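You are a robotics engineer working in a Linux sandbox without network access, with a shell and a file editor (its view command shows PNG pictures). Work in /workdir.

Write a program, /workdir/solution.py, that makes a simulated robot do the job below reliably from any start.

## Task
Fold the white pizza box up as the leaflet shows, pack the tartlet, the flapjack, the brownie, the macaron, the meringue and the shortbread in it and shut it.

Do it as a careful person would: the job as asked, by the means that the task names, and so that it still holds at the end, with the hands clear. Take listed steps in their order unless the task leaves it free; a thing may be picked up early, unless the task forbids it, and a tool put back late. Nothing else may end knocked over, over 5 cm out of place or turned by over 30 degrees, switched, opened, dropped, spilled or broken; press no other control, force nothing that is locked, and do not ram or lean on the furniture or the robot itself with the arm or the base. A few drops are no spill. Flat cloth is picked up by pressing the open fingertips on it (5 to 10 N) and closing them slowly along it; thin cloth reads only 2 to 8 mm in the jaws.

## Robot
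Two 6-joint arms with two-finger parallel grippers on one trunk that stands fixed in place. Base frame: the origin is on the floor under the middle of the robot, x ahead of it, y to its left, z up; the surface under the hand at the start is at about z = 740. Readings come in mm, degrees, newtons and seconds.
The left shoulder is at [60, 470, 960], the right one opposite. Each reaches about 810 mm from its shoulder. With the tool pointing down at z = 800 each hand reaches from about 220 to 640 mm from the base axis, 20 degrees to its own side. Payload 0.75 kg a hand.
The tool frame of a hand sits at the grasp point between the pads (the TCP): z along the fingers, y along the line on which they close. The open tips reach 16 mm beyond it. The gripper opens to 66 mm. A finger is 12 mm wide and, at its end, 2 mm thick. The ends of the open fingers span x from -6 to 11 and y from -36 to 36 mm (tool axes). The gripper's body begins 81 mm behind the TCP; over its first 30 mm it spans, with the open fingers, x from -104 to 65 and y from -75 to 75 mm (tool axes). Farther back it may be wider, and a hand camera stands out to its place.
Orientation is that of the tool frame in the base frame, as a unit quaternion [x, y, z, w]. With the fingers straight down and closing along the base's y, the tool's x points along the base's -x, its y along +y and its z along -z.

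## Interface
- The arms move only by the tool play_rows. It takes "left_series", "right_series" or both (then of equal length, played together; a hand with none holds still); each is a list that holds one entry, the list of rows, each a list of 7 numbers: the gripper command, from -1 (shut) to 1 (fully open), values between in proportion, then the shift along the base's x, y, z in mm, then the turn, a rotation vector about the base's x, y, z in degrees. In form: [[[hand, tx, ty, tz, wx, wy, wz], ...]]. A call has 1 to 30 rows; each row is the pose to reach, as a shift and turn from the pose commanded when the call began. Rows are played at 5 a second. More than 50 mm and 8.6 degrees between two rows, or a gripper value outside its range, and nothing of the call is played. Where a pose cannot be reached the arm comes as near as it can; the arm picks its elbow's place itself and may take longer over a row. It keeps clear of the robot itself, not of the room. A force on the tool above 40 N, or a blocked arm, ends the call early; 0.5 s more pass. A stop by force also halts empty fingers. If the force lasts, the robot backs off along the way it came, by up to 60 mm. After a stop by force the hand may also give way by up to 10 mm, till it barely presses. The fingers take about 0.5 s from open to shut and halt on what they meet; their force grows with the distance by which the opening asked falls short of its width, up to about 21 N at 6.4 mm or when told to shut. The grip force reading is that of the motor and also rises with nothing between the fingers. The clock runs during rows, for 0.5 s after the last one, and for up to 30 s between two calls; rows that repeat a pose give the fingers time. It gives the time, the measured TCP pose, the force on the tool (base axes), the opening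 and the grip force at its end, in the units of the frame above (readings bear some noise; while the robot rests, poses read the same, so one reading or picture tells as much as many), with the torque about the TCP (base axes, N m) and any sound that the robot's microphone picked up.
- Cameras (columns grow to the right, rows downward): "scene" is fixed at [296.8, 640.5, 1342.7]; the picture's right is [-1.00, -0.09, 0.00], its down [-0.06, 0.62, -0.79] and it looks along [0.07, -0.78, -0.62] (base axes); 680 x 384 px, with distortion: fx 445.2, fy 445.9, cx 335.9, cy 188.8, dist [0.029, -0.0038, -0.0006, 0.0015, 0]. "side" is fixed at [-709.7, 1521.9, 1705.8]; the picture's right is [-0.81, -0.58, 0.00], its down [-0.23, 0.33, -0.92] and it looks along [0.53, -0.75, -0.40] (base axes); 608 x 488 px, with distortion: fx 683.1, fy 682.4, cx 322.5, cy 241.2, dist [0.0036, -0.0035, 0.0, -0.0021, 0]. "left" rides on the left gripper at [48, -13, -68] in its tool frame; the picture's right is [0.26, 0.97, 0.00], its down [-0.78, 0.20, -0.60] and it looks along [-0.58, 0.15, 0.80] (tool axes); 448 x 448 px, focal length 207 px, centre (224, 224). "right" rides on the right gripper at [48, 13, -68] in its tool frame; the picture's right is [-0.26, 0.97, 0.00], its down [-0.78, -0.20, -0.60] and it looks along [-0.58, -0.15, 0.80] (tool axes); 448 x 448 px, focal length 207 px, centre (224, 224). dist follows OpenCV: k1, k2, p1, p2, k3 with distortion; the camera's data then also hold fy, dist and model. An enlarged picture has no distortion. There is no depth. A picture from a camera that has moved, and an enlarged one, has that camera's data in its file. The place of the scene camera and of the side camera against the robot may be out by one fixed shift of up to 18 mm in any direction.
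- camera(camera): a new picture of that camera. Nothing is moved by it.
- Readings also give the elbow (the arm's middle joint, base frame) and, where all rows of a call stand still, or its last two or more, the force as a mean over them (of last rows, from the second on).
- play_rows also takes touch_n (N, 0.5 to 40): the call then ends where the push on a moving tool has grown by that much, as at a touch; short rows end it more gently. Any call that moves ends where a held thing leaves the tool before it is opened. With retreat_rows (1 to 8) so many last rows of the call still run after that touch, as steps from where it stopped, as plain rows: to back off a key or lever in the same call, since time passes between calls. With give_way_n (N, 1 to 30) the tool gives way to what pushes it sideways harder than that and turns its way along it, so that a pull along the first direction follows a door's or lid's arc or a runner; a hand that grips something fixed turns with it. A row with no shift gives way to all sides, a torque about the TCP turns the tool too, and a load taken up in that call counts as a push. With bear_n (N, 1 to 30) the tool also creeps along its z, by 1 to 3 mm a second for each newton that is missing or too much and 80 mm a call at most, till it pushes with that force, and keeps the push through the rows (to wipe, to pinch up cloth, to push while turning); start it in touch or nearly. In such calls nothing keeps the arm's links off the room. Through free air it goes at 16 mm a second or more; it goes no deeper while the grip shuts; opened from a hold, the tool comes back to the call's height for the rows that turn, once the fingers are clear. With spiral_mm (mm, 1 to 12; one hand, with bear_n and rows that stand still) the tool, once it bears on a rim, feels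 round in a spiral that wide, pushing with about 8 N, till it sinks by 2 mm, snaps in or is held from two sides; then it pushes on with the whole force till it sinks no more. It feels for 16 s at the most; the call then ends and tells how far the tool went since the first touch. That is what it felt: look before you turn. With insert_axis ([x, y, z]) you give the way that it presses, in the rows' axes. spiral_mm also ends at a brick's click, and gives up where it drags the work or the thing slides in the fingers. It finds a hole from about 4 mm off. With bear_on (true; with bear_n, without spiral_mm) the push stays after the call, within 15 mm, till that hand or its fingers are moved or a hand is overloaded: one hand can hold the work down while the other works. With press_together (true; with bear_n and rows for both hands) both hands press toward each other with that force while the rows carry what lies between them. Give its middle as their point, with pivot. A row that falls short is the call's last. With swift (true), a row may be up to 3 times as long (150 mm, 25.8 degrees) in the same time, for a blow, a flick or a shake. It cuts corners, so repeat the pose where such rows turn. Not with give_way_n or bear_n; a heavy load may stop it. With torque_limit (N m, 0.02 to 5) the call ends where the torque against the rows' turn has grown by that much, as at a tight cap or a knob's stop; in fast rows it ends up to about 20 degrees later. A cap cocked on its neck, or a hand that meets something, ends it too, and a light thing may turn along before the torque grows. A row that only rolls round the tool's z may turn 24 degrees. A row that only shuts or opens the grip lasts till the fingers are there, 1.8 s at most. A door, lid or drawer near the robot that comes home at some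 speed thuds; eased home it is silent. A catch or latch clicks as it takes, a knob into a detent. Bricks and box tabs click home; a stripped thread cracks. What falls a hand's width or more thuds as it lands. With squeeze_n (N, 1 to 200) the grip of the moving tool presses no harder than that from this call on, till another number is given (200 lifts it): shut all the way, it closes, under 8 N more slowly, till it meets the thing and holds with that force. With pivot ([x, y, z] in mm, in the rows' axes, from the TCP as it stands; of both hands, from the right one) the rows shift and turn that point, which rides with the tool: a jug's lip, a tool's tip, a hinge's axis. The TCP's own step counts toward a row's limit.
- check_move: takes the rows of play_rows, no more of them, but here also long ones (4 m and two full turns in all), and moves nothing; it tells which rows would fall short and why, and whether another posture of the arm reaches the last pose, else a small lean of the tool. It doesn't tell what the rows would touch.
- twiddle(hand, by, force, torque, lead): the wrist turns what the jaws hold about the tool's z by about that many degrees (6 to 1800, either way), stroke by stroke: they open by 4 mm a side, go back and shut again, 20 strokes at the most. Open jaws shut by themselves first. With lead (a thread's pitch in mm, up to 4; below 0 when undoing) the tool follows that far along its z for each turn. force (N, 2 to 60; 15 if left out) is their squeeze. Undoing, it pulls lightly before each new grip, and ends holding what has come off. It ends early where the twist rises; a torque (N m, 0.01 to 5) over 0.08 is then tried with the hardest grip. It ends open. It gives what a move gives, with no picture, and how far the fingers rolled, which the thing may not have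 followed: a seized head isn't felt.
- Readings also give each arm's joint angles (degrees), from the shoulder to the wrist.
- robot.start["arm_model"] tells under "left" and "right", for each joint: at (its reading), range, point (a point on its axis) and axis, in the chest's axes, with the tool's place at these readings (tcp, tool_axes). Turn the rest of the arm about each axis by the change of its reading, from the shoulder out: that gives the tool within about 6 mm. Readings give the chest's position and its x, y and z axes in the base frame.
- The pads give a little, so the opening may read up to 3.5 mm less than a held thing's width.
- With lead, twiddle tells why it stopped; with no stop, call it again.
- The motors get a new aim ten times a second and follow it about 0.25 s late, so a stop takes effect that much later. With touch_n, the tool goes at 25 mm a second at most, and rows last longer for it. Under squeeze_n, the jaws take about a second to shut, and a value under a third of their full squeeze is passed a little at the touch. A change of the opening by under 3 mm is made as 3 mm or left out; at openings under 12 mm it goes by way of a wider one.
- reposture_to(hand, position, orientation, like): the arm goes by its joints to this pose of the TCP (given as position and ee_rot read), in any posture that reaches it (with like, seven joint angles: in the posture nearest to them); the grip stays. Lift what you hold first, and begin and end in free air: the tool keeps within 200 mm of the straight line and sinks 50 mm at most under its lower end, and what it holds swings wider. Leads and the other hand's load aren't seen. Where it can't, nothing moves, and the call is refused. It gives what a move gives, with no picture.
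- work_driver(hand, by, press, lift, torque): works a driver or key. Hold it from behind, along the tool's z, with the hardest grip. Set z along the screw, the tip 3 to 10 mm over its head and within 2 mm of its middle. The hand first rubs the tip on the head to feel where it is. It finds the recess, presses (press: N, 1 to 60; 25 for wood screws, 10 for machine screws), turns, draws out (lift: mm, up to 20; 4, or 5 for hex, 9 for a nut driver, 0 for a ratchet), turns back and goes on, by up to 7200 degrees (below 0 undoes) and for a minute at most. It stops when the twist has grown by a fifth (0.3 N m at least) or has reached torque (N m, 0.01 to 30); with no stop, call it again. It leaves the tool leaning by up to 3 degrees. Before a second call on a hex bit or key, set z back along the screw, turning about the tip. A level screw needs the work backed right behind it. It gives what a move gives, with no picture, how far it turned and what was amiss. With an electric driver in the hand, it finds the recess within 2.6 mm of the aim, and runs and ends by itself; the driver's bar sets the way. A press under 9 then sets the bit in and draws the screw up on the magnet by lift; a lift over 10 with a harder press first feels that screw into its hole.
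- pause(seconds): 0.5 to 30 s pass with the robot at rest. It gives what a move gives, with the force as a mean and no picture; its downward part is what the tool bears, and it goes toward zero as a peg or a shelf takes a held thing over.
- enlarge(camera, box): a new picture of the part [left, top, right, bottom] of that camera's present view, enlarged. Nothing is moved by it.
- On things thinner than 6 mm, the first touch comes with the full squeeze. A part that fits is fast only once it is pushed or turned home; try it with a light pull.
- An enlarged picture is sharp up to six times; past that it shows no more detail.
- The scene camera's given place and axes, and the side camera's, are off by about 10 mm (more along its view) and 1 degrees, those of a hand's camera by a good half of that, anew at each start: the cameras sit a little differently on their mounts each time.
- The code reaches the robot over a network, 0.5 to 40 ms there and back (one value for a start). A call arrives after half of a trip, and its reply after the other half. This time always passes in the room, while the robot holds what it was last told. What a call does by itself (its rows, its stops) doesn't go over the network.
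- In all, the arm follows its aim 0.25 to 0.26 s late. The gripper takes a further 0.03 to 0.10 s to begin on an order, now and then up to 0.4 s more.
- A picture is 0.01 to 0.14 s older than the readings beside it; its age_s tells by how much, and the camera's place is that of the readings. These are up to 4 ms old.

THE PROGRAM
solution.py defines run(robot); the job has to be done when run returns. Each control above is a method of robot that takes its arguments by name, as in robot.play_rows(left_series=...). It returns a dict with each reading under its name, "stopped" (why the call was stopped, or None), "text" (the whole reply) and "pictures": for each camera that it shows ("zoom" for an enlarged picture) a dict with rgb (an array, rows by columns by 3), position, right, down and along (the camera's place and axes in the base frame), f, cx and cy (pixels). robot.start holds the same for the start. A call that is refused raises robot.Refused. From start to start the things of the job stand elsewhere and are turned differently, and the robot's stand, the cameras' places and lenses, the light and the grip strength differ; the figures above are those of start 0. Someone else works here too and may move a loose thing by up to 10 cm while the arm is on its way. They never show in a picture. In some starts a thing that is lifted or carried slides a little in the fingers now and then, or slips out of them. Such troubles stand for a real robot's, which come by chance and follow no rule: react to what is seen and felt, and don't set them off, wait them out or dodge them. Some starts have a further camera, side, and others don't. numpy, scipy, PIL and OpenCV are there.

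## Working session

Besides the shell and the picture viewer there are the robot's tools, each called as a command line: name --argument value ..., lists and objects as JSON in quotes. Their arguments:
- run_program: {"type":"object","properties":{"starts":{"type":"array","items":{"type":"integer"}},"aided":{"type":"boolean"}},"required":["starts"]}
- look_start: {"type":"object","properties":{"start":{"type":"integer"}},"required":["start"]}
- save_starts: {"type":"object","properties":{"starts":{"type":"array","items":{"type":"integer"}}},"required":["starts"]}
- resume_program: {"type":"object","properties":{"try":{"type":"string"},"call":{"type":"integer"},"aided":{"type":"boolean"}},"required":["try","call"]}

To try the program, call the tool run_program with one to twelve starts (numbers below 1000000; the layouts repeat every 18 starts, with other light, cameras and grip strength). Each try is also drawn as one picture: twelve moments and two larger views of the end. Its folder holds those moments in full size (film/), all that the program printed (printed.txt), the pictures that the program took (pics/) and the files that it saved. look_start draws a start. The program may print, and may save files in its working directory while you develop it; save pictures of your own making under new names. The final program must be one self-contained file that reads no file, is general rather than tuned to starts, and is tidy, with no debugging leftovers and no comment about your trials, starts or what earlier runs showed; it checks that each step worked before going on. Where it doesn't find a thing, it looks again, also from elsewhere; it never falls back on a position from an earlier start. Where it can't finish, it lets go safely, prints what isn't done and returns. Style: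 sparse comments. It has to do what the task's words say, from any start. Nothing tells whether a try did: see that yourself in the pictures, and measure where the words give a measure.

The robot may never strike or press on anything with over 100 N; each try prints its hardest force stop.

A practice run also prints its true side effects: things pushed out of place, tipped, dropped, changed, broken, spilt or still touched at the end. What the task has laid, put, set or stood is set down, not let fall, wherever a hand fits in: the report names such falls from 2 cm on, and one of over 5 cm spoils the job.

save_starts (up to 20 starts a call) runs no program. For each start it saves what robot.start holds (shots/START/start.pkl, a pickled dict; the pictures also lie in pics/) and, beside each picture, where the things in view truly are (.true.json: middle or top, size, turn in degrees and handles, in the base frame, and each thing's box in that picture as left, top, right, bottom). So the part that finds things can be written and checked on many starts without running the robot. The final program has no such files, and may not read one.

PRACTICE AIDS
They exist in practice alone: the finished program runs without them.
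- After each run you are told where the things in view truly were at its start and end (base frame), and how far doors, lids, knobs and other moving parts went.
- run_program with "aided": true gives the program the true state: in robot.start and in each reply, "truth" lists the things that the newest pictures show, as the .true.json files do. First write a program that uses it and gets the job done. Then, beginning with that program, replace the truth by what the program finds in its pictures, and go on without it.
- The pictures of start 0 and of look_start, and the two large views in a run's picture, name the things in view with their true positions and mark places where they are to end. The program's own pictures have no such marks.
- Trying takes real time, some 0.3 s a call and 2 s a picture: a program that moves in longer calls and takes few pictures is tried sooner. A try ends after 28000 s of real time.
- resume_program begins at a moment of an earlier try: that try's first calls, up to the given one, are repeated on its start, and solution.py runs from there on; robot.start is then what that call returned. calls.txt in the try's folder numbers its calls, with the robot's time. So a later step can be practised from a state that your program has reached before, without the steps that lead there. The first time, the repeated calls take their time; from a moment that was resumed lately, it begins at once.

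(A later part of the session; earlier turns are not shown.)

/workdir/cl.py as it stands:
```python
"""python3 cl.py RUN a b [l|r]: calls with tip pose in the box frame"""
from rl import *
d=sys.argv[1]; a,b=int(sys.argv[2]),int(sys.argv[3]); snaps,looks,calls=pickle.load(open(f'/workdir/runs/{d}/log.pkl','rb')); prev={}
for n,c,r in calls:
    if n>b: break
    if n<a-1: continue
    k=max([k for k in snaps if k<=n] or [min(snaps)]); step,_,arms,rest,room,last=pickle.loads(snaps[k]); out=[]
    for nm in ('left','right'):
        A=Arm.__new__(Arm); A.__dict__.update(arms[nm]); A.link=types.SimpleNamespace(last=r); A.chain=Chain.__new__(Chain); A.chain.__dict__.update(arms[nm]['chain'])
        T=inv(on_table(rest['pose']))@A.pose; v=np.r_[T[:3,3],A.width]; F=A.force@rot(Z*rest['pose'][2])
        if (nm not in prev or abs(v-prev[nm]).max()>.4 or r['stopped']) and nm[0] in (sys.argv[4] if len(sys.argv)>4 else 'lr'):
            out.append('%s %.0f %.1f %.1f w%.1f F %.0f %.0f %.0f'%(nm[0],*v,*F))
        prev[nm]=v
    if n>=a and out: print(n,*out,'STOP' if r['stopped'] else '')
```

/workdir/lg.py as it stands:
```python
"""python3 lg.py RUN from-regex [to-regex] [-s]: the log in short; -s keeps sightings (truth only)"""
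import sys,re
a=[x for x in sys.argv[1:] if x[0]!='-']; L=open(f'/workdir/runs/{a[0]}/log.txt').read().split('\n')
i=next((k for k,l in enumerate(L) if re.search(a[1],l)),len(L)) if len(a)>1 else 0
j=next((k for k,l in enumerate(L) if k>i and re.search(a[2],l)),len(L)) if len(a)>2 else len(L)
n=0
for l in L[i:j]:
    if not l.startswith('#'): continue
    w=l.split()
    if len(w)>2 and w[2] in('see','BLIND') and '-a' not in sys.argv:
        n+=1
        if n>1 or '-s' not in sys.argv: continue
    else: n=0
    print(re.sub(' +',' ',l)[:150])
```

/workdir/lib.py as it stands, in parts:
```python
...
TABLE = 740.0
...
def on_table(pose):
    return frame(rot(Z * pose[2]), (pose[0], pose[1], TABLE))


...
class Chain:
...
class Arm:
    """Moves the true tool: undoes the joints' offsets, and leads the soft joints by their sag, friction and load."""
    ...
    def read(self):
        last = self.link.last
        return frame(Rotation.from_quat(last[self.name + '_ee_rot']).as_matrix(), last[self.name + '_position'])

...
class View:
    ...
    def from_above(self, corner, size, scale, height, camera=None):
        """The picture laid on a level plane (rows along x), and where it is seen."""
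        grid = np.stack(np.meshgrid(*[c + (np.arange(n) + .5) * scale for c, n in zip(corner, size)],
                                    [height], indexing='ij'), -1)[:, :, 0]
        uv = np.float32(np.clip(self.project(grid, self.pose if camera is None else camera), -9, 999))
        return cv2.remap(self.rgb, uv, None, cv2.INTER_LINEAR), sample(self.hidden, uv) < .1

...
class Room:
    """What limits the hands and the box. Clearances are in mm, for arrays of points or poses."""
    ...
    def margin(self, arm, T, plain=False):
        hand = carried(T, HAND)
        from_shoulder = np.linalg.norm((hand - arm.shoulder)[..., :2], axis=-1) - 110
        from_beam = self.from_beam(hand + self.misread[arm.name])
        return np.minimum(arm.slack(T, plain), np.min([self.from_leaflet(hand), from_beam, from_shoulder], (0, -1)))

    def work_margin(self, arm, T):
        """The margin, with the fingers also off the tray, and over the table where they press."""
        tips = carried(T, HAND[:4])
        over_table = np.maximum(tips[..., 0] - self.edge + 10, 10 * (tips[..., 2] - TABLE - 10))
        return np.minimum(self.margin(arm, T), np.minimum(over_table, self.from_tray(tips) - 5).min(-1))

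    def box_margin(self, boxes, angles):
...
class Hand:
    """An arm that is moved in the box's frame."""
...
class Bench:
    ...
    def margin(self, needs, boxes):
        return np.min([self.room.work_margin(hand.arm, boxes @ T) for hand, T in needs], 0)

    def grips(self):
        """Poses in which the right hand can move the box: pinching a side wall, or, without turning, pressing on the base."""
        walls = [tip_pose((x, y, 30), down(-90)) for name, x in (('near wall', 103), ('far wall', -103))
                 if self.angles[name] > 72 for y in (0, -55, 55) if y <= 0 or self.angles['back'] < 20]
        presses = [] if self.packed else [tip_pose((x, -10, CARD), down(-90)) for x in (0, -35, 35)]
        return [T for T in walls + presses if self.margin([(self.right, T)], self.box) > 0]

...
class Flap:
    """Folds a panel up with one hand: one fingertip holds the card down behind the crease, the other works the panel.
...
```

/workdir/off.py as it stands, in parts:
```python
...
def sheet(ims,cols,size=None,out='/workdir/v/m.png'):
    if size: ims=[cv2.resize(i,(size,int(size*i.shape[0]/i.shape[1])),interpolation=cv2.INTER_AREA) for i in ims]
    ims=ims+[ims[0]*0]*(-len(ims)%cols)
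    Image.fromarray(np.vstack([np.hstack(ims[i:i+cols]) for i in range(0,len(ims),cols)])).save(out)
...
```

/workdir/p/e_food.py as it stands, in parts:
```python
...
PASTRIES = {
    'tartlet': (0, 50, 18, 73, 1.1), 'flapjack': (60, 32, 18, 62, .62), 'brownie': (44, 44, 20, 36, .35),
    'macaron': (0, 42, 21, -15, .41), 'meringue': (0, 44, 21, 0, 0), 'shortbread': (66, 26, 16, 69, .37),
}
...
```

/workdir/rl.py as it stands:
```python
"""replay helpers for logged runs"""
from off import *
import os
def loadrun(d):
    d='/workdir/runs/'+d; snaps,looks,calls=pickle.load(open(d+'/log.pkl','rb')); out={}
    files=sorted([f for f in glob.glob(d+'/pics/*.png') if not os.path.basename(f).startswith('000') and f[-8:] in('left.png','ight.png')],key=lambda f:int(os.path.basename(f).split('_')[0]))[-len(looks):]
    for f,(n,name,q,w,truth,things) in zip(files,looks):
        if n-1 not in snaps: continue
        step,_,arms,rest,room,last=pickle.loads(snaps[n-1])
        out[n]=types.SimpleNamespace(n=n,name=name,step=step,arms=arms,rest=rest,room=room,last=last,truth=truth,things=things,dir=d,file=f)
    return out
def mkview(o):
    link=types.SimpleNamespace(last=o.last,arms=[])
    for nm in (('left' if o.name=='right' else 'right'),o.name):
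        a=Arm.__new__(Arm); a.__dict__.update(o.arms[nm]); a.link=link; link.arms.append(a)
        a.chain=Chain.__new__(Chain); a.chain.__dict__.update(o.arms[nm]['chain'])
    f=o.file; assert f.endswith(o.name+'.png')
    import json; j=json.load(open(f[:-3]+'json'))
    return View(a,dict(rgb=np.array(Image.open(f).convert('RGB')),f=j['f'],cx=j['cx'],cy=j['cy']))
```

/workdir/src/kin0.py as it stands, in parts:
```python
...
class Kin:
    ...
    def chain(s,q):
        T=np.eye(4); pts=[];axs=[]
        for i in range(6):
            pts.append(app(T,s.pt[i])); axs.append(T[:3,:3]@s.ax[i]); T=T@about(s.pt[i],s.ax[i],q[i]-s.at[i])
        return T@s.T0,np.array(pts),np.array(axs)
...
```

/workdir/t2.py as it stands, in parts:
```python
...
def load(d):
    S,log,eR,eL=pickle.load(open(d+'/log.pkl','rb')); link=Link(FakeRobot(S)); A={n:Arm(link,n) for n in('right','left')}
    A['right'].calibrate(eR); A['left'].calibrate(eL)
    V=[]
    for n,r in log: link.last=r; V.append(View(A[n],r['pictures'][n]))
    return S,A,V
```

```bash
cd /workdir; python3 lg.py 100_start118 'raise the side' -s | head -32; n=$(grep -m1 "feel near wall" runs/100_start118/log.txt | sed 's/#\([0-9]*\).*/\1/'); python3 ft.py 100_start118 $((n-4)) $((n+22)) 'near wall'; python3 mp.py 100_start118:$((n+20)) 100_start117:752
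```

```text
#64 69s == raise the side walls 17:14
#65 70s MOVE [ 256. -238. 172.] -> [ 273. -279. 172.] [ 290. -320. 172.] grip [-35. -10. 2.8]
#69 75s see r 256 -239 172 d1 0.96/89
#82 90s feel far wall level -1.7 skew -0.2
#94 103s bite far wall tilt 21 w 27.8 x -47.4 extra 13
#99 110s see r 286 -304 165 d10 0.96/108 fwa 3(3)
#111 129s bite far wall tilt 25 w 51.2 x -44.4 extra 12
#116 136s see r 277 -296 161 d12 0.96/151 fwa 14(13)
#125 151s bite far wall tilt 48 w 42.2 x -24.9 extra 4
#130 157s see r 265 -294 161 d12 0.95/110 fwa 32(31)
#139 172s bite far wall tilt 48 w 2.8 x -12.4 extra 6
#144 180s see r 262 -293 160 d3 0.94/66 fwa 72(72)
#154 198s overbend far wall top 162 162
#157 201s see r 247 -293 162 d15 0.94/64* fwa 79(79) ffea -0(-1) fbea -5(-1)?
#157 201s MOVE [ 247. -293. 162.] -> [ 268. -296. 159.] [ 290. -300. 156.] grip [-103. 0. 30.]
#167 214s see r 289 -296 156 d4 0.95/73 fbea -0(-1)?
#177 233s overbend far wall top 168 168
#180 235s see r 282 -295 156 d7 0.93/76 fwa 87(86) ffea -7(-8) fbea -5(-8)?
#180 235s MOVE [ 282. -295. 156.] -> [ 326. -308. 162.] [ 370. -320. 168.] grip [-103. 55. 30.]
#190 250s see r 368 -318 169 d3 0.93/107 ffea -7(1) fbea -8(-8)?
#195 258s feel near wall level 9.0 skew 0.6
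#203 266s bite near wall tilt -5 w 41.8 x -17.8 extra 14
#208 271s see r 368 -319 169 d0 0.87/108 ffea -7(1) fbea -8(-8)? nwa 1(0)
#215 282s bite near wall tilt -5 w 45.4 x -12.4 extra 14
#220 288s see r 368 -319 169 d0 0.86/106 ffea -6(1) fbea -8(-8) nwa 1(0)
#227 299s bite near wall tilt -5 w 39.2 x -13.0 extra 14
#232 305s see r 367 -319 169 d0 0.87/107 ffea -6(1) fbea -9(-8) nwa 1(0)
#239 316s bite near wall tilt -5 w 39.2 x -11.7 extra 14
#244 321s see r 368 -319 169 d0 0.85/108 ffea -6(1) fbea -9(-8) nwa 0(0)
#251 334s bite near wall tilt -5 w 24.4 x -4.3 extra 14
#256 340s see r 368 -319 169 d0 0.87/109 ffea -6(1) fbea -9(-8) nwa 0(0)
#263 352s bite near wall tilt -5 w 32.4 x -9.1 extra 14
191 in -13.5 15.2  out 51.1 10.5  y 2 w 64.8 tilt -4.2 lean -0.0 F [-1. -1.  0.] grip 0
192 in -13.6 14.6  out 51.1 9.9  y 2 w 64.8 tilt -4.2 lean -0.0 F [-1.  0.  2.] grip 0
193 in -13.5 14.5  out 51.1 9.8  y 2 w 64.8 tilt -4.2 lean 0.0 F [-1. -1.  2.] grip 0
194 in -13.3 14.4  out 51.3 9.7  y 2 w 64.8 tilt -4.1 lean 0.1 F [-1. -1.  2.] grip 0
195 in -14.8 11.8  out 50.0 12.5  y 7 w 64.8 tilt 0.6 lean 0.9 F [1. 1. 1.] grip 0
196 in -13.4 14.6  out 51.4 14.5  y 4 w 64.8 tilt -0.1 lean 0.6 F [-1. -2. -2.] grip 0
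197 in -17.9 36.3  out 46.7 31.2  y -4 w 64.8 tilt -4.5 lean -1.4 F [-2. -2. -0.] grip 0
198 in -15.9 31.6  out 48.7 27.1  y -0 w 64.8 tilt -4.0 lean -0.5 F [-1.  0.  0.] grip 0
199 in -26.6 23.9  out 33.3 19.8  y -0 w 60.0 tilt -3.9 lean -0.6 F [ 1.  2. -0.] grip 0
200 in -29.8 16.1  out 30.1 15.5  y 11 w 60.0 tilt -0.6 lean 1.4 F [2. 1. 1.] grip 0
201 in -23.0 12.3  out 37.0 10.5  y 14 w 60.0 tilt -1.7 lean 2.2 F [-2.  1.  1.] grip 0
202 in -22.0 11.7  out 37.9 9.8  y 15 w 60.0 tilt -1.9 lean 2.3 F [-2. -1.  1.] grip 0
203 in -15.4 11.9  out 26.4 9.8  y 12 w 41.8 tilt -2.9 lean 1.7 F [-0. -1. -1.] grip 0
204 in -14.5 21.2  out 49.5 22.9  y 5 w 64.0 tilt 1.5 lean 0.6 F [-0. -1. -1.] grip 0
205 in -16.3 31.3  out 47.7 31.4  y -1 w 64.0 tilt 0.1 lean -0.2 F [-1. -2. -2.] grip 0
206 in -107.6 161.5  out -43.6 161.6  y -4 w 64.0 tilt 0.1 lean 0.1 F [ 1.  1. -1.] grip 0
209 in -19.7 32.8  out 44.2 28.5  y -1 w 64.0 tilt -3.9 lean -0.4 F [-1. -0.  1.] grip 0
210 in -18.4 31.2  out 45.4 26.8  y -1 w 64.0 tilt -3.9 lean -0.4 F [-1. -0.  2.] grip 0
211 in -25.4 23.7  out 34.4 19.7  y 1 w 60.0 tilt -3.9 lean -0.4 F [1. 2. 1.] grip 0
212 in -21.4 11.3  out 38.6 11.4  y 15 w 60.0 tilt 0.1 lean 2.6 F [2. 1. 0.] grip 0
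213 in -18.6 8.8  out 41.4 6.9  y 17 w 60.0 tilt -1.8 lean 2.6 F [-1. -3. -1.] grip 0
214 in -18.8 10.1  out 41.2 7.6  y 16 w 60.0 tilt -2.4 lean 2.6 F [-1. -1. -2.] grip 0
215 in -12.4 10.7  out 32.9 9.4  y 16 w 45.4 tilt -1.7 lean 2.5 F [ 1.  1. -2.] grip 0
216 in -16.7 24.1  out 47.3 25.2  y 2 w 64.0 tilt 1.0 lean 0.2 F [ 1.  1. -0.] grip 0
217 in -16.5 25.5  out 47.5 26.5  y 4 w 64.0 tilt 0.9 lean 0.8 F [-2. -2. -2.] grip 0
100_start118 65 [ 256. -238.  172.] box margin 12 {'edge': np.float64(73.32), 'foot': np.float64(483.74), 'slant': np.float64(-0.02), 'left_end': np.float64(-115.5), 'right_end': np.float64(-600.5), 'end': np.float64(-747.38)}
100_start118 207 [ 368. -318.  169.] box margin 2 {'edge': np.float64(73.32), 'foot': np.float64(483.74), 'slant': np.float64(-0.02), 'left_end': np.float64(-115.5), 'right_end': np.float64(-600.5), 'end': np.float64(-747.38)}
100_start117 62 [ 433. -298.  194.] box margin 4 {'edge': np.float64(257.5), 'foot': np.float64(641.46), 'slant': np.float64(0.02), 'left_end': np.float64(-46.5), 'right_end': np.float64(-531.5), 'end': np.float64(-825.64)}
100_start117 751 [ 340. -180.  198.] box margin 25 {'edge': np.float64(257.5), 'foot': np.float64(641.46), 'slant': np.float64(0.02), 'left_end': np.float64(-46.5), 'right_end': np.float64(-531.5), 'end': np.float64(-825.64)}/workdir/mp.py:11: RuntimeWarning: All-NaN slice encountered
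  im=np.uint8(np.nan_to_num(np.nanmedian(st,0))).copy()
```

View /workdir/v/m.png

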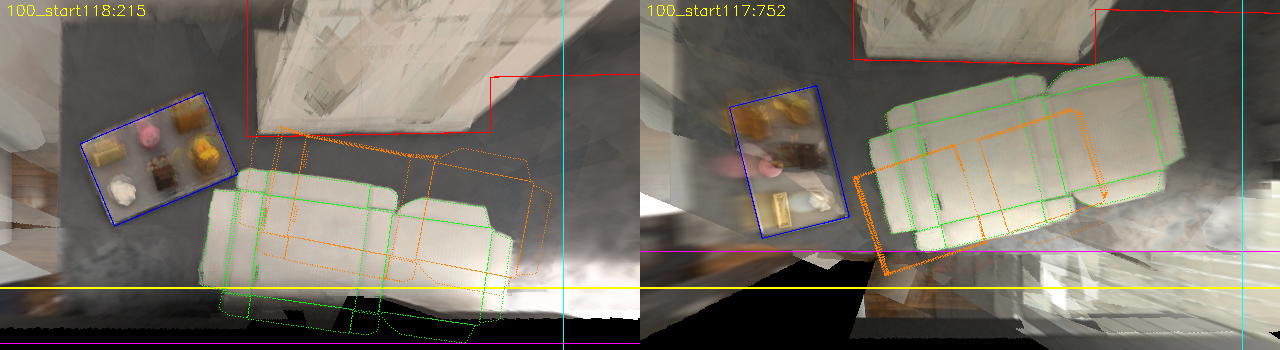

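```bash
cd /workdir; sed -n '191,200p' runs/100_start118/calls.txt | cut -c1-220; grep MOVE runs/100_start118/log.txt; cat > t118.py <<'E'
from rl import *
def bench_at(d,n):
    snaps=pickle.load(open(f'/workdir/runs/{d}/log.pkl','rb'))[0]; k=max(c for c in snaps if c<=n)
    _,_,arms,rest,room,last=pickle.loads(snaps[k])
    b=Bench.__new__(Bench); b.__dict__.update(rest); b.link=types.SimpleNamespace(last=last,arms=[])
    b.room=Room.__new__(Room); b.room.__dict__.update(room)
    for nm,st in arms.items():
        h=Hand.__new__(Hand); h.bench=b; h.arm=Arm.__new__(Arm); h.arm.__dict__.update(st); h.arm.link=b.link; b.link.arms.append(h.arm)
        h.arm.chain=Chain.__new__(Chain); h.arm.chain.__dict__.update(st['chain']); setattr(b,nm,h)
    return b
if __name__=='__main__':
    b=bench_at('100_start118',207); print(b.room.misread,b.pose)
    f=Flap(b,'near wall')
    for pose in [b.pose,(380,-311,170),(390,-320,174),(390,-340,174),(400,-340,174),(380,-320,168),(390,-320,168)]:
        B=on_table(pose); print(np.round(pose),[round(float(b.room.work_margin(h.arm,B@T))) for h,T in f.needs],'box',b.room.box_margin(B,b.angles).round(1),[round(float(b.margin([(b.right,T)],B))) for T in b.grips()])
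E
python3 t118.py; grep -rn "check_move" --include=*.py . | grep -v "^./runs" | head; ls *.py | tr '\n' ' '
```

```text
191 255.5 s play_rows
192 256.2 s play_rows
193 256.9 s play_rows
194 257.7 s play_rows
195 258.4 s play_rows
196 259.1 s play_rows
197 260.1 s play_rows
198 260.8 s play_rows
199 262.4 s play_rows
200 263.1 s play_rows
#65 70s MOVE [ 256. -238.  172.] -> [ 273. -279.  172.] [ 290. -320.  172.] grip [-35.  -10.    2.8]
#157 201s MOVE [ 247. -293.  162.] -> [ 268. -296.  159.] [ 290. -300.  156.] grip [-103.    0.   30.]
#180 235s MOVE [ 282. -295.  156.] -> [ 326. -308.  162.] [ 370. -320.  168.] grip [-103.   55.   30.]
{'right': array([2., 4., 3.]), 'left': array([4., 4., 4.])} [ 367.6 -318.5  169. ]
[ 368. -318.  169.] [-15, 51, 76, 103] box 2.1 [67, 33, 77]
[ 380 -311  170] [-5, 63, 63, 105] box -3.3 [54, 20, 86]
[ 390 -320  174] [3, 72, 52, 114] box -3.3 [44, 9, 79]
[ 390 -340  174] [3, 72, 53, 114] box -2.9 [45, 10, 79]
[ 400 -340  174] [13, 80, 43, 117] box -12.9 [35, 0, 69]
[ 380 -320  168] [-4, 64, 62, 105] box -7.9 [55, 21, 84]
[ 390 -320  168] [6, 74, 52, 114] box -17.9 [45, 11, 79]
./x_wipe.py:8:        t=robot.check_move(right_series=[[[1,*delta(R.command,shift(z=270)@C).tolist()],[1,*delta(R.command,C).tolist()]]])['text']
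./x_map.py:9:            r=robot.check_move(right_series=[[[1,*delta(R.command,shift(z=270)@C).tolist()],[1,*delta(R.command,C).tolist()]]])
an1.py an10.py an2.py an3.py an4.py an5.py an6.py an7.py an8.py an9.py bs.py cf.py cl.py dbg.py dbg_cal.py dry.py e1.py ed.py fr.py ft.py lay.py lg.py lib.py lp.py mk.py mkrooms.py mont.py mp.py off.py ov.py ov2.py rect.py rl.py sol_088.py solution.py t1.py t10.py t11.py t118.py t12.py t13.py t14.py t15.py t16.py t17.py t18.py t19.py t2.py t20.py t21.py t22.py t23.py t24.py t3.py t4.py t5.py t6.py t7.py t8.py t9.py tools_truth.py wa.py x_c.py x_head.py x_map.py x_wipe.py 
```

```bash
cd /workdir; python3 lg.py 100_start111 'pack the' -a | cut -c1-140; grep -h check_packed runs/100_start1*/log.txt | cut -c1-420; ls runs/100_start111/pics | tail -12
```

```text
#804 1191s == pack the pastries 17:48
#805 1193s MOVE [ 347. -102. 196.] -> [339. -66. 191.] [330. -30. 186.] grip [-103. 0. 30.]
#818 1216s see l 334 -32 185 d4 0.78/213* back 36(38) lid 14(11)?
#827 1230s take tartlet True l w48.2 pick [678. 137.5 744. -30. 35. 0. ] true [670. 144. 753. 84.]
#831 1237s see l 326 -28 185 d9 0.86/45 lid 14(11)?
#835 1241s see l 325 -27 186 d2 0.85/48 lid 14(11)
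#841 1248s set_down tartlet put [372.8 -42. 742.8 -40.1 35. 0. ]
#849 1259s take flapjack True l w31.1 pick [692.5 220. 744. -11. 30. 0. ] true [685. 225. 753. 168.]
#853 1268s see l 326 -27 186 d1 0.75/67* lid -1(11)?
#860 1276s set_down flapjack put [309.2 -80.2 742.8 -83.8 30. 0. ]
#868 1287s take brownie True l w37.5 pick [589.5 155. 744. -19. 10. 0. ] true [585. 158. 754. 71.]
#872 1294s BLIND l 333 -32 186 d9 0.69/53* lid -0(11)
#878 1302s set_down brownie put [275.4 25.4 742.8 -84.3 10. 0. ]
#886 1313s take macaron True l w41.2 pick [603.5 236. 744. -30. 5. 0. ] true [600. 241. 755. 87.]
#890 1320s see l 334 -33 186 d10 0.79/53* lid -1(11)
#894 1324s BLIND l 331 -26 185 d8 0.42/32* lid -1(11)
#899 1330s set_down macaron put [370.3 25.1 742.8 -84.4 5. 0. ]
#908 1342s take meringue True l w42.8 pick [504. 168.5 744. -30. 5. 0. ] true [500. 172. 755. 173.]
#912 1349s BLIND l 333 -25 186 d7 0.56/28* back 41(37)? lid 3(11)?
#919 1358s set_down meringue put [285.3 -31.4 742.8 -99.4 5. 0. ]
#928 1370s take shortbread True l w25.8 pick [518.5 251.5 744. -13. 5. 0. ] true [515. 253. 752. 166.]
#932 1377s BLIND l 330 -30 187 d4 0.61/7* lid -1(11)
#939 1386s set_down shortbread put [334.9 -14.5 742.8 -84.4 5. 0. ]
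#945 1392s check_packed {'sh': ([-3, -18, -270], [-3.0, 4.0, 23.0, 96.0]), 'ta': ([-35, 10, -186], [-0.0, 4.0, 12.0, 74.0]), 'fl': ([24, 39,
#945 1392s == shut the lid 17:54
#949 1396s see l 334 -32 185 d0 0.78/210* back 41(37)? lid 7(11)?
#962 1418s lower 
#965 1421s see l 334 -32 186 d1 0.93/169 lid 67(67)
#968 1424s see l 335 -32 186 d0 0.93/172 lid 73(72)
#980 1438s tuck [ -0.6 -150.2 94.7]
#986 1457s press_home 
#990 1462s see l 334 -34 185 d2 0.88/153* back 88(88) lid 91(94) flap 91(85)?
#992 1465s end {'nfea': 89.6, 'nwa': 89.6, 'front': 89.5, 'rim': 81.0, 'inner': 98.0, 'nbea': 89.4, 'ffea': 89.6, 'back': 87.5, 'lid': 94.3,
#1030 1470s   check_packed  {'sh': ([-3, -18, -270], [-2.0, -1.0, 20.0, 114.0]), 'ta': ([-42, 14, -205], [-1.0, -4.0, 12.0, 126.0]), 'fl': ([21, 42, -89], [-2.0, -6.0, 12.0, 116.0]), 'br': ([47, -53, -188], [-0.0, -1.0, 13.0, 114.0]), 'ma': ([-39, -59, -205], [1.0, -5.0, 13.0, 81.0]), 'me': ([51, -8, -205], [-3.0, -1.0, 13.0, 156.0])}
#945 1392s   check_packed  {'sh': ([-3, -18, -270], [-3.0, 4.0, 23.0, 96.0]), 'ta': ([-35, 10, -186], [-0.0, 4.0, 12.0, 74.0]), 'fl': ([24, 39, -94], [-1.0, 2.0, 12.0, 94.0]), 'br': ([54, -62, -184], [-0.0, 3.0, 13.0, 6.0]), 'ma': ([-41, -55, -186], [-0.0, 3.0, 13.0, 33.0]), 'me': ([46, 2, -186], [-2.0, 12.0, 22.0, 106.0])}
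#1029 1487s   check_packed  {'sh': ([-3, -15, -285], [1.0, 11.0, 20.0, -101.0]), 'ta': ([-53, 11, -182], [-1.0, 13.0, 12.0, -175.0]), 'fl': ([18, 45, -77], [-1.0, 8.0, 12.0, -87.0]), 'br': ([32, -58, -107], [2.0, 11.0, 13.0, 94.0]), 'ma': ([-40, -58, -182], [-0.0, 10.0, 13.0, 143.0]), 'me': ([49, -7, -182], [-1.0, 12.0, 13.0, -160.0])}
#1022 1491s   check_packed  {'sh': ([-3, -15, -285], [3.0, 8.0, 11.0, 76.0]), 'ta': ([-50, 14, -181], [-2.0, 7.0, 12.0, 38.0]), 'fl': ([14, 50, -91], [1.0, 5.0, 12.0, 91.0]), 'br': ([33, -61, -104], [4.0, 6.0, 13.0, 1.0]), 'ma': ([-45, -54, -181], [2.0, 5.0, 13.0, 37.0]), 'me': ([46, 0, -181], [2.0, 7.0, 13.0, 97.0])}
#1052 1501s   check_packed  {'sh': ([-6, -21, -270], [-3.0, 3.0, 11.0, -95.0]), 'ta': ([-45, 12, -176], [-4.0, 2.0, 12.0, 143.0]), 'fl': ([20, 48, -88], [-3.0, 1.0, 12.0, -94.0]), 'br': ([40, -63, -91], [-2.0, 1.0, 13.0, 175.0]), 'ma': ([-42, -55, -176], [-2.0, 2.0, 13.0, 161.0]), 'me': ([47, -2, -176], [-3.0, 4.0, 13.0, -136.0])}
#964 1408s   check_packed  {'sh': ([-3, -18, -270], [6.0, 1.0, 11.0, -97.0]), 'ta': ([-45, 15, -174], [3.0, -1.0, 12.0, -53.0]), 'fl': ([24, 48, -90], [4.0, -0.0, 12.0, 83.0]), 'br': ([45, -57, -89], [7.0, 2.0, 13.0, -97.0]), 'ma': ([-40, -54, -174], [7.0, -1.0, 13.0, -80.0]), 'me': ([47, -4, -174], [6.0, 2.0, 13.0, -24.0])}
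#975 1411s   check_packed  {'ta': ([-46, 19, -181], [-5.0, 6.0, 12.0, 128.0]), 'fl': ([19, 56, -91], [-4.0, 4.0, 12.0, -89.0]), 'br': ([47, -50, -183], [-1.0, 6.0, 13.0, 90.0]), 'ma': ([-40, -56, -181], [-3.0, 3.0, 13.0, 116.0]), 'me': ([51, -4, -181], [-3.0, 8.0, 13.0, -160.0]), 'sh': ([1, -22, -93], [-3.0, 3.0, 11.0, -89.0])}
#972 1398s   check_packed  {'sh': ([-6, -18, -270], [-1.0, 0.0, 11.0, 96.0]), 'ta': ([-43, 16, -187], [-1.0, -0.0, 12.0, 6.0]), 'fl': ([20, 48, -93], [-1.0, -1.0, 12.0, 95.0]), 'br': ([38, -57, -189], [1.0, 2.0, 13.0, 2.0]), 'ma': ([-40, -56, -187], [0.0, -1.0, 13.0, -21.0]), 'me': ([47, -6, -187], [1.0, 2.0, 13.0, 79.0])}
#954 1398s   check_packed  {'sh': ([-3, -18, -270], [5.0, 7.0, 11.0, -98.0]), 'ta': ([-46, 23, -173], [5.0, 6.0, 12.0, 120.0]), 'fl': ([19, 56, -92], [6.0, 4.0, 12.0, -98.0]), 'br': ([45, -55, -94], [8.0, 6.0, 13.0, 82.0]), 'ma': ([-40, -50, -173], [7.0, 3.0, 13.0, 122.0]), 'me': ([47, -5, -173], [6.0, 5.0, 13.0, -150.0])}
#1017 1471s   check_packed  {'ta': ([-47, 16, -185], [-6.0, 3.0, 12.0, 7.0]), 'fl': ([20, 45, -91], [-4.0, 1.0, 12.0, 95.0]), 'br': ([46, -56, -181], [-3.0, 3.0, 13.0, 4.0]), 'ma': ([-41, -56, -185], [-3.0, 2.0, 13.0, -6.0]), 'me': ([46, -6, -185], [-4.0, 3.0, 13.0, 81.0]), 'sh': ([-1, -21, -93], [-3.0, 2.0, 11.0, 95.0])}
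954_left.json
954_left.png
958_left.json
958_left.png
966_left.json
966_left.png
976_left.json
976_left.png
986_left.json
986_left.png
997_left.json
997_left.png
```

```bash
cd /workdir; cat p/e_food.py; python3 - <<'E'
from rl import *
ims=[]
for d,n in (('100_start110',1030),('100_start111',945),('100_start112',1029),('100_start114',1022),('100_start122',972),('100_start124',954)):
    R=loadrun(d); k=max(k for k in R if k<=n); ks=[c for c in R if n-4<=c<=n]; v=mkview(R[min(ks)]); p=R[min(ks)].rest['pose']
    rgb,seen=v.from_above(p[:2]-130,(420,420),260/420,TABLE+20); ims.append(rgb[::-1,::-1].copy())
    print(d,{k[:2]:round(t['centre'][2]-740) for k,t in R[max(R)].things.items() if any(q in k for q in PASTRIES)})
sheet(ims,3)
E
```

```text
# ---------------------------------------------------------------- the pastries

# length (0 if round), width, height, hue and strength of the colour
PASTRIES = {
    'tartlet': (0, 50, 18, 73, 1.1), 'flapjack': (60, 32, 18, 62, .62), 'brownie': (44, 44, 20, 36, .35),
    'macaron': (0, 42, 21, -15, .41), 'meringue': (0, 44, 21, 0, 0), 'shortbread': (66, 26, 16, 69, .37),
}


def chroma(rgb):
    return -np.diff(np.log(np.float32(rgb) + 10), axis=-1)


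def beyond_outline(name, yaw, points):
    """How far the points lie outside a pastry that stands at the origin."""
    length, width = PASTRIES[name][:2]
    if not length:
        return np.linalg.norm(points, axis=-1) - width / 2
    return (abs(points @ rot(Z * yaw)[:2, :2]) - (length / 2, width / 2)).max(-1)


def match_pastry(view, name, middle, half, scale, yaws):
    """The best score in a square on the table, and the x, y and yaw that give it."""
    length, width, height, hue, strength = PASTRIES[name]
    corner, size = np.asarray(middle) - half, (int(2 * half / scale),) * 2
    rgb, seen = view.from_above(corner, size, scale, TABLE + 3 + height * (.5 if strength else .25))
    colour = cv2.GaussianBlur(chroma(rgb) - view.cast, (0, 0), 1.5 / scale)
    vivid = np.linalg.norm(colour, axis=-1) + 1e-6
    unlike = {other: np.hypot(wrap(heading(colour.T).T - h) / 12, np.log(vivid / s) / .28)
              for other, (*_, h, s) in PASTRIES.items() if s}
    coloured = np.float32(np.clip(vivid * 8 - .9, 0, 1) * seen)
    grid = (np.indices((int(110 / scale) | 1,) * 2).transpose(1, 2, 0) - int(55 / scale)) * scale
    eye = view.pose[:3, 3] - (*middle, TABLE)
    parallax = .4 * height * eye[:2] / eye[2] * (half < 100)

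    def mean(image, where):
        return cv2.filter2D(np.float32(image), -1, np.float32(where / where.sum()), borderType=cv2.BORDER_CONSTANT)

    best = (-np.inf,)
    for yaw in yaws if length else [0]:
        if strength:
            out = np.min([beyond_outline(name, yaw, grid + t * parallax) for t in (-1, 0, 1)], 0) - scale
            own = unlike[name] <= np.minimum(np.min(list(unlike.values()), 0), 3)
            inside, ring = np.clip(1 - out / 2, 0, 1), np.clip(out / 2, 0, 1) * (out < 8)
            score = mean(coloured, inside) - mean(coloured, ring) + np.minimum(2 * mean(own * coloured, inside), .6) - .6
        else:
            out = beyond_outline(name, yaw, grid)
            light = cv2.GaussianBlur(np.log(np.float32(rgb).mean(2) + 10), (0, 0), 1 / scale)
            slopes, score = np.stack(np.gradient(light, scale), -1), -2 * mean(coloured, out < 3) - .4
            for a in range(0, 360, 20):
                step = np.clip(70 * (abs(slopes @ ray(a)) - .7 * abs(slopes @ ray(a + 90))), 0, 1) * seen
                score += mean(step, (abs(out + 1.5) < 2) & (abs(wrap(heading(grid.T).T - a)) <= 10)) / 13
        score[mean(seen, out < 3) < .95] = -1
        if score.max() > best[0]:
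            best = score.max(), *(corner + (np.array(np.unravel_index(score.argmax(), size)) + .5) * scale), yaw
    return best


def find_pastry(view, name, near, within):
    """x, y and yaw of the pastry, or None."""
    score, *rough = match_pastry(view, name, near[:2], within + 45, 2.5, range(0, 180, 15))
    if score > .2:
        score, *place = match_pastry(view, name, rough[:2], 60, 1, rough[2] + np.arange(-12, 13, 2))
        if score > .63:
            return np.array(place)
100_start110 {'ta': 12, 'fl': 12, 'br': 13, 'ma': 13, 'me': 13, 'sh': 11}
100_start111 {'ta': 12, 'fl': 12, 'br': 13, 'ma': 13, 'me': 22, 'sh': 22}
100_start112 {'ta': 12, 'fl': 12, 'br': 13, 'ma': 13, 'me': 13, 'sh': 11}
100_start114 {'ta': 12, 'fl': 12, 'br': 13, 'ma': 13, 'me': 13, 'sh': 11}
100_start122 {'ta': 12, 'fl': 12, 'br': 13, 'ma': 13, 'me': 13, 'sh': 11}
100_start124 {'ta': 12, 'fl': 12, 'br': 13, 'ma': 13, 'me': 13, 'sh': 11}
```

View /workdir/v/m.png

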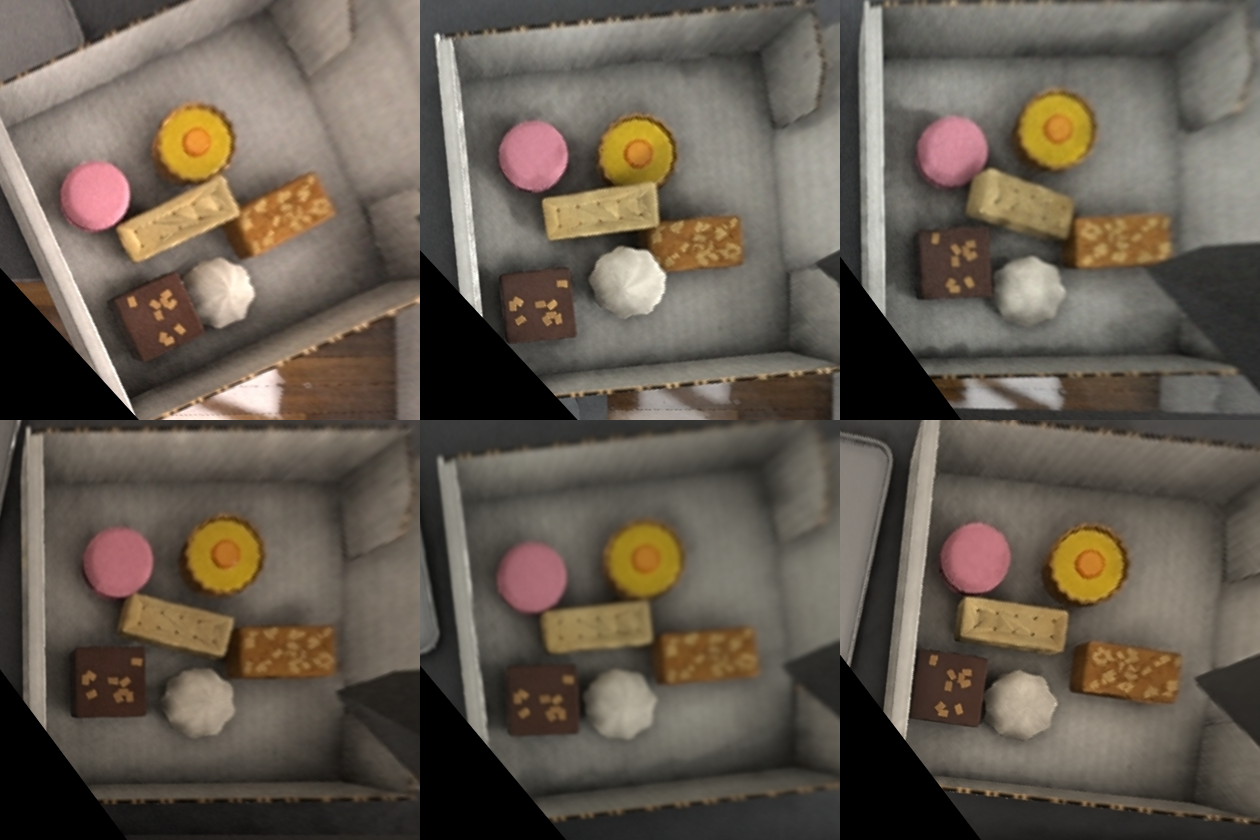

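```bash
cd /workdir; for s in 110 111 112 114 115 119 120 122 124; do echo "== $s"; python3 lg.py 100_start$s 'shut the' -a | grep -v "==" | sed 's/^#[0-9]* //' | cut -c1-100 | grep -v "^.* end" | tail -3; grep " end " runs/100_start$s/log.txt | sed "s/.*end //; s/'//g" | cut -c1-220; done
```

```text
== 110
1534s tuck [ 1.1 -148.3 94.4]
1553s press_home 
1558s see l 387 -213 206 d2 0.89/159* back 81(87)? lid 97(90)? flap 91(89)?
{nfea: 89.6, nwa: 89.3, front: 89.5, rim: 81.4, inner: 97.7, nbea: 89.4, back: 87.2, ffea: 89.6, lid: 90.2, nwi: 93.4, fbea: 89.4, fwi: 96.6, fwa: 88.8, flap: 88.8}
== 111
1438s tuck [ -0.6 -150.2 94.7]
1457s press_home 
1462s see l 334 -34 185 d2 0.88/153* back 88(88) lid 91(94) flap 91(85)?
{nfea: 89.6, nwa: 89.6, front: 89.5, rim: 81.0, inner: 98.0, nbea: 89.4, ffea: 89.6, back: 87.5, lid: 94.3, nwi: 94.4, fbea: 89.4, fwa: 89.2, fwi: 97.9, flap: 85.4}
== 112
1548s tuck [ -0.2 -150.6 94.2]
1566s press_home 
1570s see l 321 -131 174 d4 0.89/138* back 90(88) lid 89(94)? flap 91(85)?
{nfea: 89.6, inner: 98.4, rim: 80.6, front: 89.5, nwa: 88.9, ffea: 89.6, nbea: 89.5, back: 87.5, lid: 94.3, nwi: 95.4, fbea: 89.4, fwa: 88.9, flap: 85.4, fwi: 98.3}
== 114
1551s tuck [ -1.8 -148.9 93.6]
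1570s press_home 
1574s see l 321 -125 174 d1 0.88/134* back 91(88) lid 89(93) flap 91(87)?
{front: 89.4, fwa: 89.3, rim: 84.8, ffea: 89.6, inner: 94.3, nwa: 90.3, back: 88.5, nfea: 89.6, nbea: 89.5, lid: 93.3, nwi: 94.3, fbea: 89.5, fwi: 97.6, flap: 86.6}
== 115
1543s tuck [ -0.3 -151.8 92.8]
1561s press_home 
1566s see l 310 -90 175 d2 0.89/136* back 86(88)? lid 93(94)? flap 91(86)?
{front: 89.5, rim: 78.3, inner: 100.7, nfea: 89.6, nwa: 88.7, ffea: 89.6, fwa: 88.6, back: 87.7, nbea: 89.4, lid: 94.1, fbea: 89.4, nwi: 94.1, flap: 85.7, fwi: 96.5}
== 119
1453s tuck [ -0.6 -150.1 94.6]
1471s press_home 
1476s see l 354 -14 174 d2 0.75/163* back 87(89)? lid 95(93)? flap 91(87)?
{front: 89.4, rim: 82.6, nfea: 89.6, inner: 96.5, nwa: 89.3, ffea: 89.6, fwa: 88.8, back: 89.0, nbea: 89.5, lid: 92.8, nwi: 96.2, fbea: 89.5, fwi: 97.3, flap: 87.3}
== 120
1455s tuck [ -1. -149.6 95.7]
1474s press_home 
1478s see l 322 -92 181 d3 0.87/166* back 88(88) lid 93(94)? flap 91(85)?
{front: 89.5, rim: 81.4, inner: 97.7, nfea: 89.6, nwa: 88.9, ffea: 89.6, fwa: 88.8, back: 87.5, nbea: 89.4, lid: 94.3, fbea: 89.4, nwi: 96.2, fwi: 97.2, flap: 85.4}
== 122
1460s tuck [ 1.2 -151.3 93.4]
1479s press_home 
1483s see l 354 -98 180 d4 0.79/165* back 85(89)? lid 102(93)? flap 91(87)?
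{front: 89.5, rim: 78.2, inner: 100.8, nfea: 89.6, nwa: 88.6, ffea: 89.6, fwa: 88.7, back: 88.9, nbea: 89.5, lid: 93.0, fbea: 89.5, nwi: 94.5, fwi: 97.7, flap: 87.1}
== 124
1458s tuck [ 0.2 -149.1 95.8]
1476s press_home 
1480s see l 318 -138 172 d4 0.94/170* back 84(87) lid 92(89) flap 91(89)?
{front: 89.4, rim: 83.5, nfea: 89.6, inner: 95.6, nwa: 90.8, ffea: 89.6, fwa: 88.9, back: 87.1, nbea: 89.4, fbea: 89.3, lid: 89.1, nwi: 94.4, fwi: 97.3, flap: 89.3}
```

```bash
cd /workdir; python3 - <<'E'
import pickle,glob,re
for nm,sh in (('near front ear','nfea'),('far front ear','ffea'),('far back ear','fbea'),('near back ear','nbea')):
  print(nm)
  for d in sorted(glob.glob('runs/100_start*')):
    L=open(d+'/log.txt').read()
    if 'fold and latch' not in L: continue
    L=L[L.index('fold the ears'):L.index('fold and latch')]
    seq=[]
    for l in L.split('\n'):
        m=re.search(sh+r' (\S+)\((\S+)\)',l)
        if m and float(m[2])>0 and (not seq or seq[-1]!=m[0][5:]): seq.append(m[0][5:])
    print('  ',d[-3:],' '.join(seq))
E
```

```text
near front ear
   110 40(39) 71(69) 84(83)
   111 40(39) 71(70) 89(88)
   112 40(39) 67(68) 83(82)
   114 41(40) 69(69) 84(84)
   115 40(39) 70(68) 84(83)
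   117 42(40) 70(69) 84(82)
   119 39(38) 69(69) 86(86)
   120 41(40) 71(70) 88(87)
   122 40(39) 71(70) 87(87)
   124 39(39) 72(71) 87(86)
   125 41(40) 72(71) 88(86)
far front ear
   110 38(37) 67(66) 83(82)
   111 41(40) 68(68) 84(84)
   112 39(38) 68(67) 90(84)
   114 40(39) 67(66) 84(83)
   115 38(38) 66(66) 83(82)
   117 39(38) 67(66) 83(82)
   119 40(39) 67(66) 83(82)
   120 41(39) 67(66) 83(82)
   122 39(39) 68(67) 82(82)
   124 40(39) 66(66) 83(82)
   125 41(40) 68(67) 84(82)
far back ear
   110 43(40) 69(69) 82(82)
   111 42(40) 68(68) 82(81)
   112 41(39) 69(69) 84(83)
   114 41(40) 68(68) 81(80) 83(83)
   115 41(40) 67(67) 81(81)
   117 41(40) 70(70) 81(80) 86(85)
   119 41(40) 68(68) 82(81)
   120 40(40) 69(69) 83(82)
   122 40(39) 68(68) 83(82)
   124 44(41) 67(66) 81(80) 83(82)
   125 40(39) 69(69) 81(81)
near back ear
   110 39(37) 66(64) 85(84)
   111 38(36) 65(63) 84(82)
   112 40(37) 68(66) 87(85)
   114 39(37) 67(66) 86(85)
   115 40(36) 67(65) 86(84)
   117 40(38) 66(64) 85(84)
   119 39(34) 68(66) 86(84)
   120 39(34) 69(66) 85(83)
   122 44(38) 68(65) 85(83)
   124 39(36) 68(66) 88(86)
   125 37(36) 65(63) 83(81)
```

```bash
cd /workdir; for s in 110 124 111 114 119 122; do n=$(grep "press_home" runs/100_start$s/log.txt | tail -1 | sed 's/#\([0-9]*\).*/\1/'); echo "== $s"; python3 cl.py 100_start$s $((n-5)) $((n-1)) r; done; python3 - <<'E'
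from rl import *
ims=[]
for d in ('100_start110','100_start124','100_start111'):
    R=loadrun(d); v=mkview(R[max(R)]); ims.append(cv2.resize(v.rgb[60:330,90:380],None,fx=1.6,fy=1.6,interpolation=cv2.INTER_CUBIC))
for d in ('100_start110','100_start124','100_start111'):
    f=sorted(glob.glob(f'runs/{d}/film/*.png'))[-1]; im=np.array(Image.open(f).convert('RGB')); ims.append(cv2.resize(im[40:256,280:512],(464,432),interpolation=cv2.INTER_CUBIC))
sheet(ims,3)
E
```

```text
== 110
1074 r -0 46.0 52.6 w0.0 F -2 1 5 
1075 r 1 45.3 50.8 w0.0 F -1 1 4 
1077 r 2 45.0 49.0 w0.0 F -1 1 7 
1078 r -0 49.9 71.7 w0.0 F -1 -0 -2 
== 124
999 r -0 43.9 53.9 w0.0 F 0 0 8 
1000 r -0 43.2 53.6 w0.0 F -1 0 10 
1002 r 1 45.0 53.1 w0.0 F -1 -1 14 
1003 r 1 49.8 69.9 w0.0 F -0 0 -2 
== 111
981 r 1 45.9 52.7 w0.0 F 0 -0 4 
982 r 1 46.0 51.1 w0.0 F -1 -1 4 
983 r 1 46.3 49.3 w0.0 F -1 -3 5 
984 r 2 47.6 47.5 w0.0 F 0 -1 6 
985 r -2 49.9 69.7 w0.0 F -1 -1 -1 
== 114
1064 r 0 44.8 52.3 w0.0 F -1 -1 3 
1065 r 1 45.8 49.9 w0.0 F -1 -2 5 
1067 r 1 46.6 49.7 w0.0 F 0 -1 10 
1068 r 1 48.5 70.9 w0.0 F 1 -0 -2 
== 119
999 r -1 43.8 51.6 w0.0 F -1 -0 4 
1000 r -1 44.3 49.8 w0.0 F -1 -2 4 
1001 r -0 44.4 48.9 w0.0 F -4 -1 9 
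1002 r 1 45.7 48.9 w0.0 F -2 -1 9 
1003 r 0 51.3 69.2 w0.0 F -2 -3 -1 
== 122
1017 r 1 44.7 51.5 w0.0 F -1 0 5 
1018 r 1 44.9 50.4 w0.0 F -2 -1 4 
1019 r 2 45.2 49.2 w0.0 F -2 -2 6 
1020 r 2 46.8 48.3 w0.0 F -1 0 10 
1021 r 0 51.1 70.7 w0.0 F 0 -0 -3 
```

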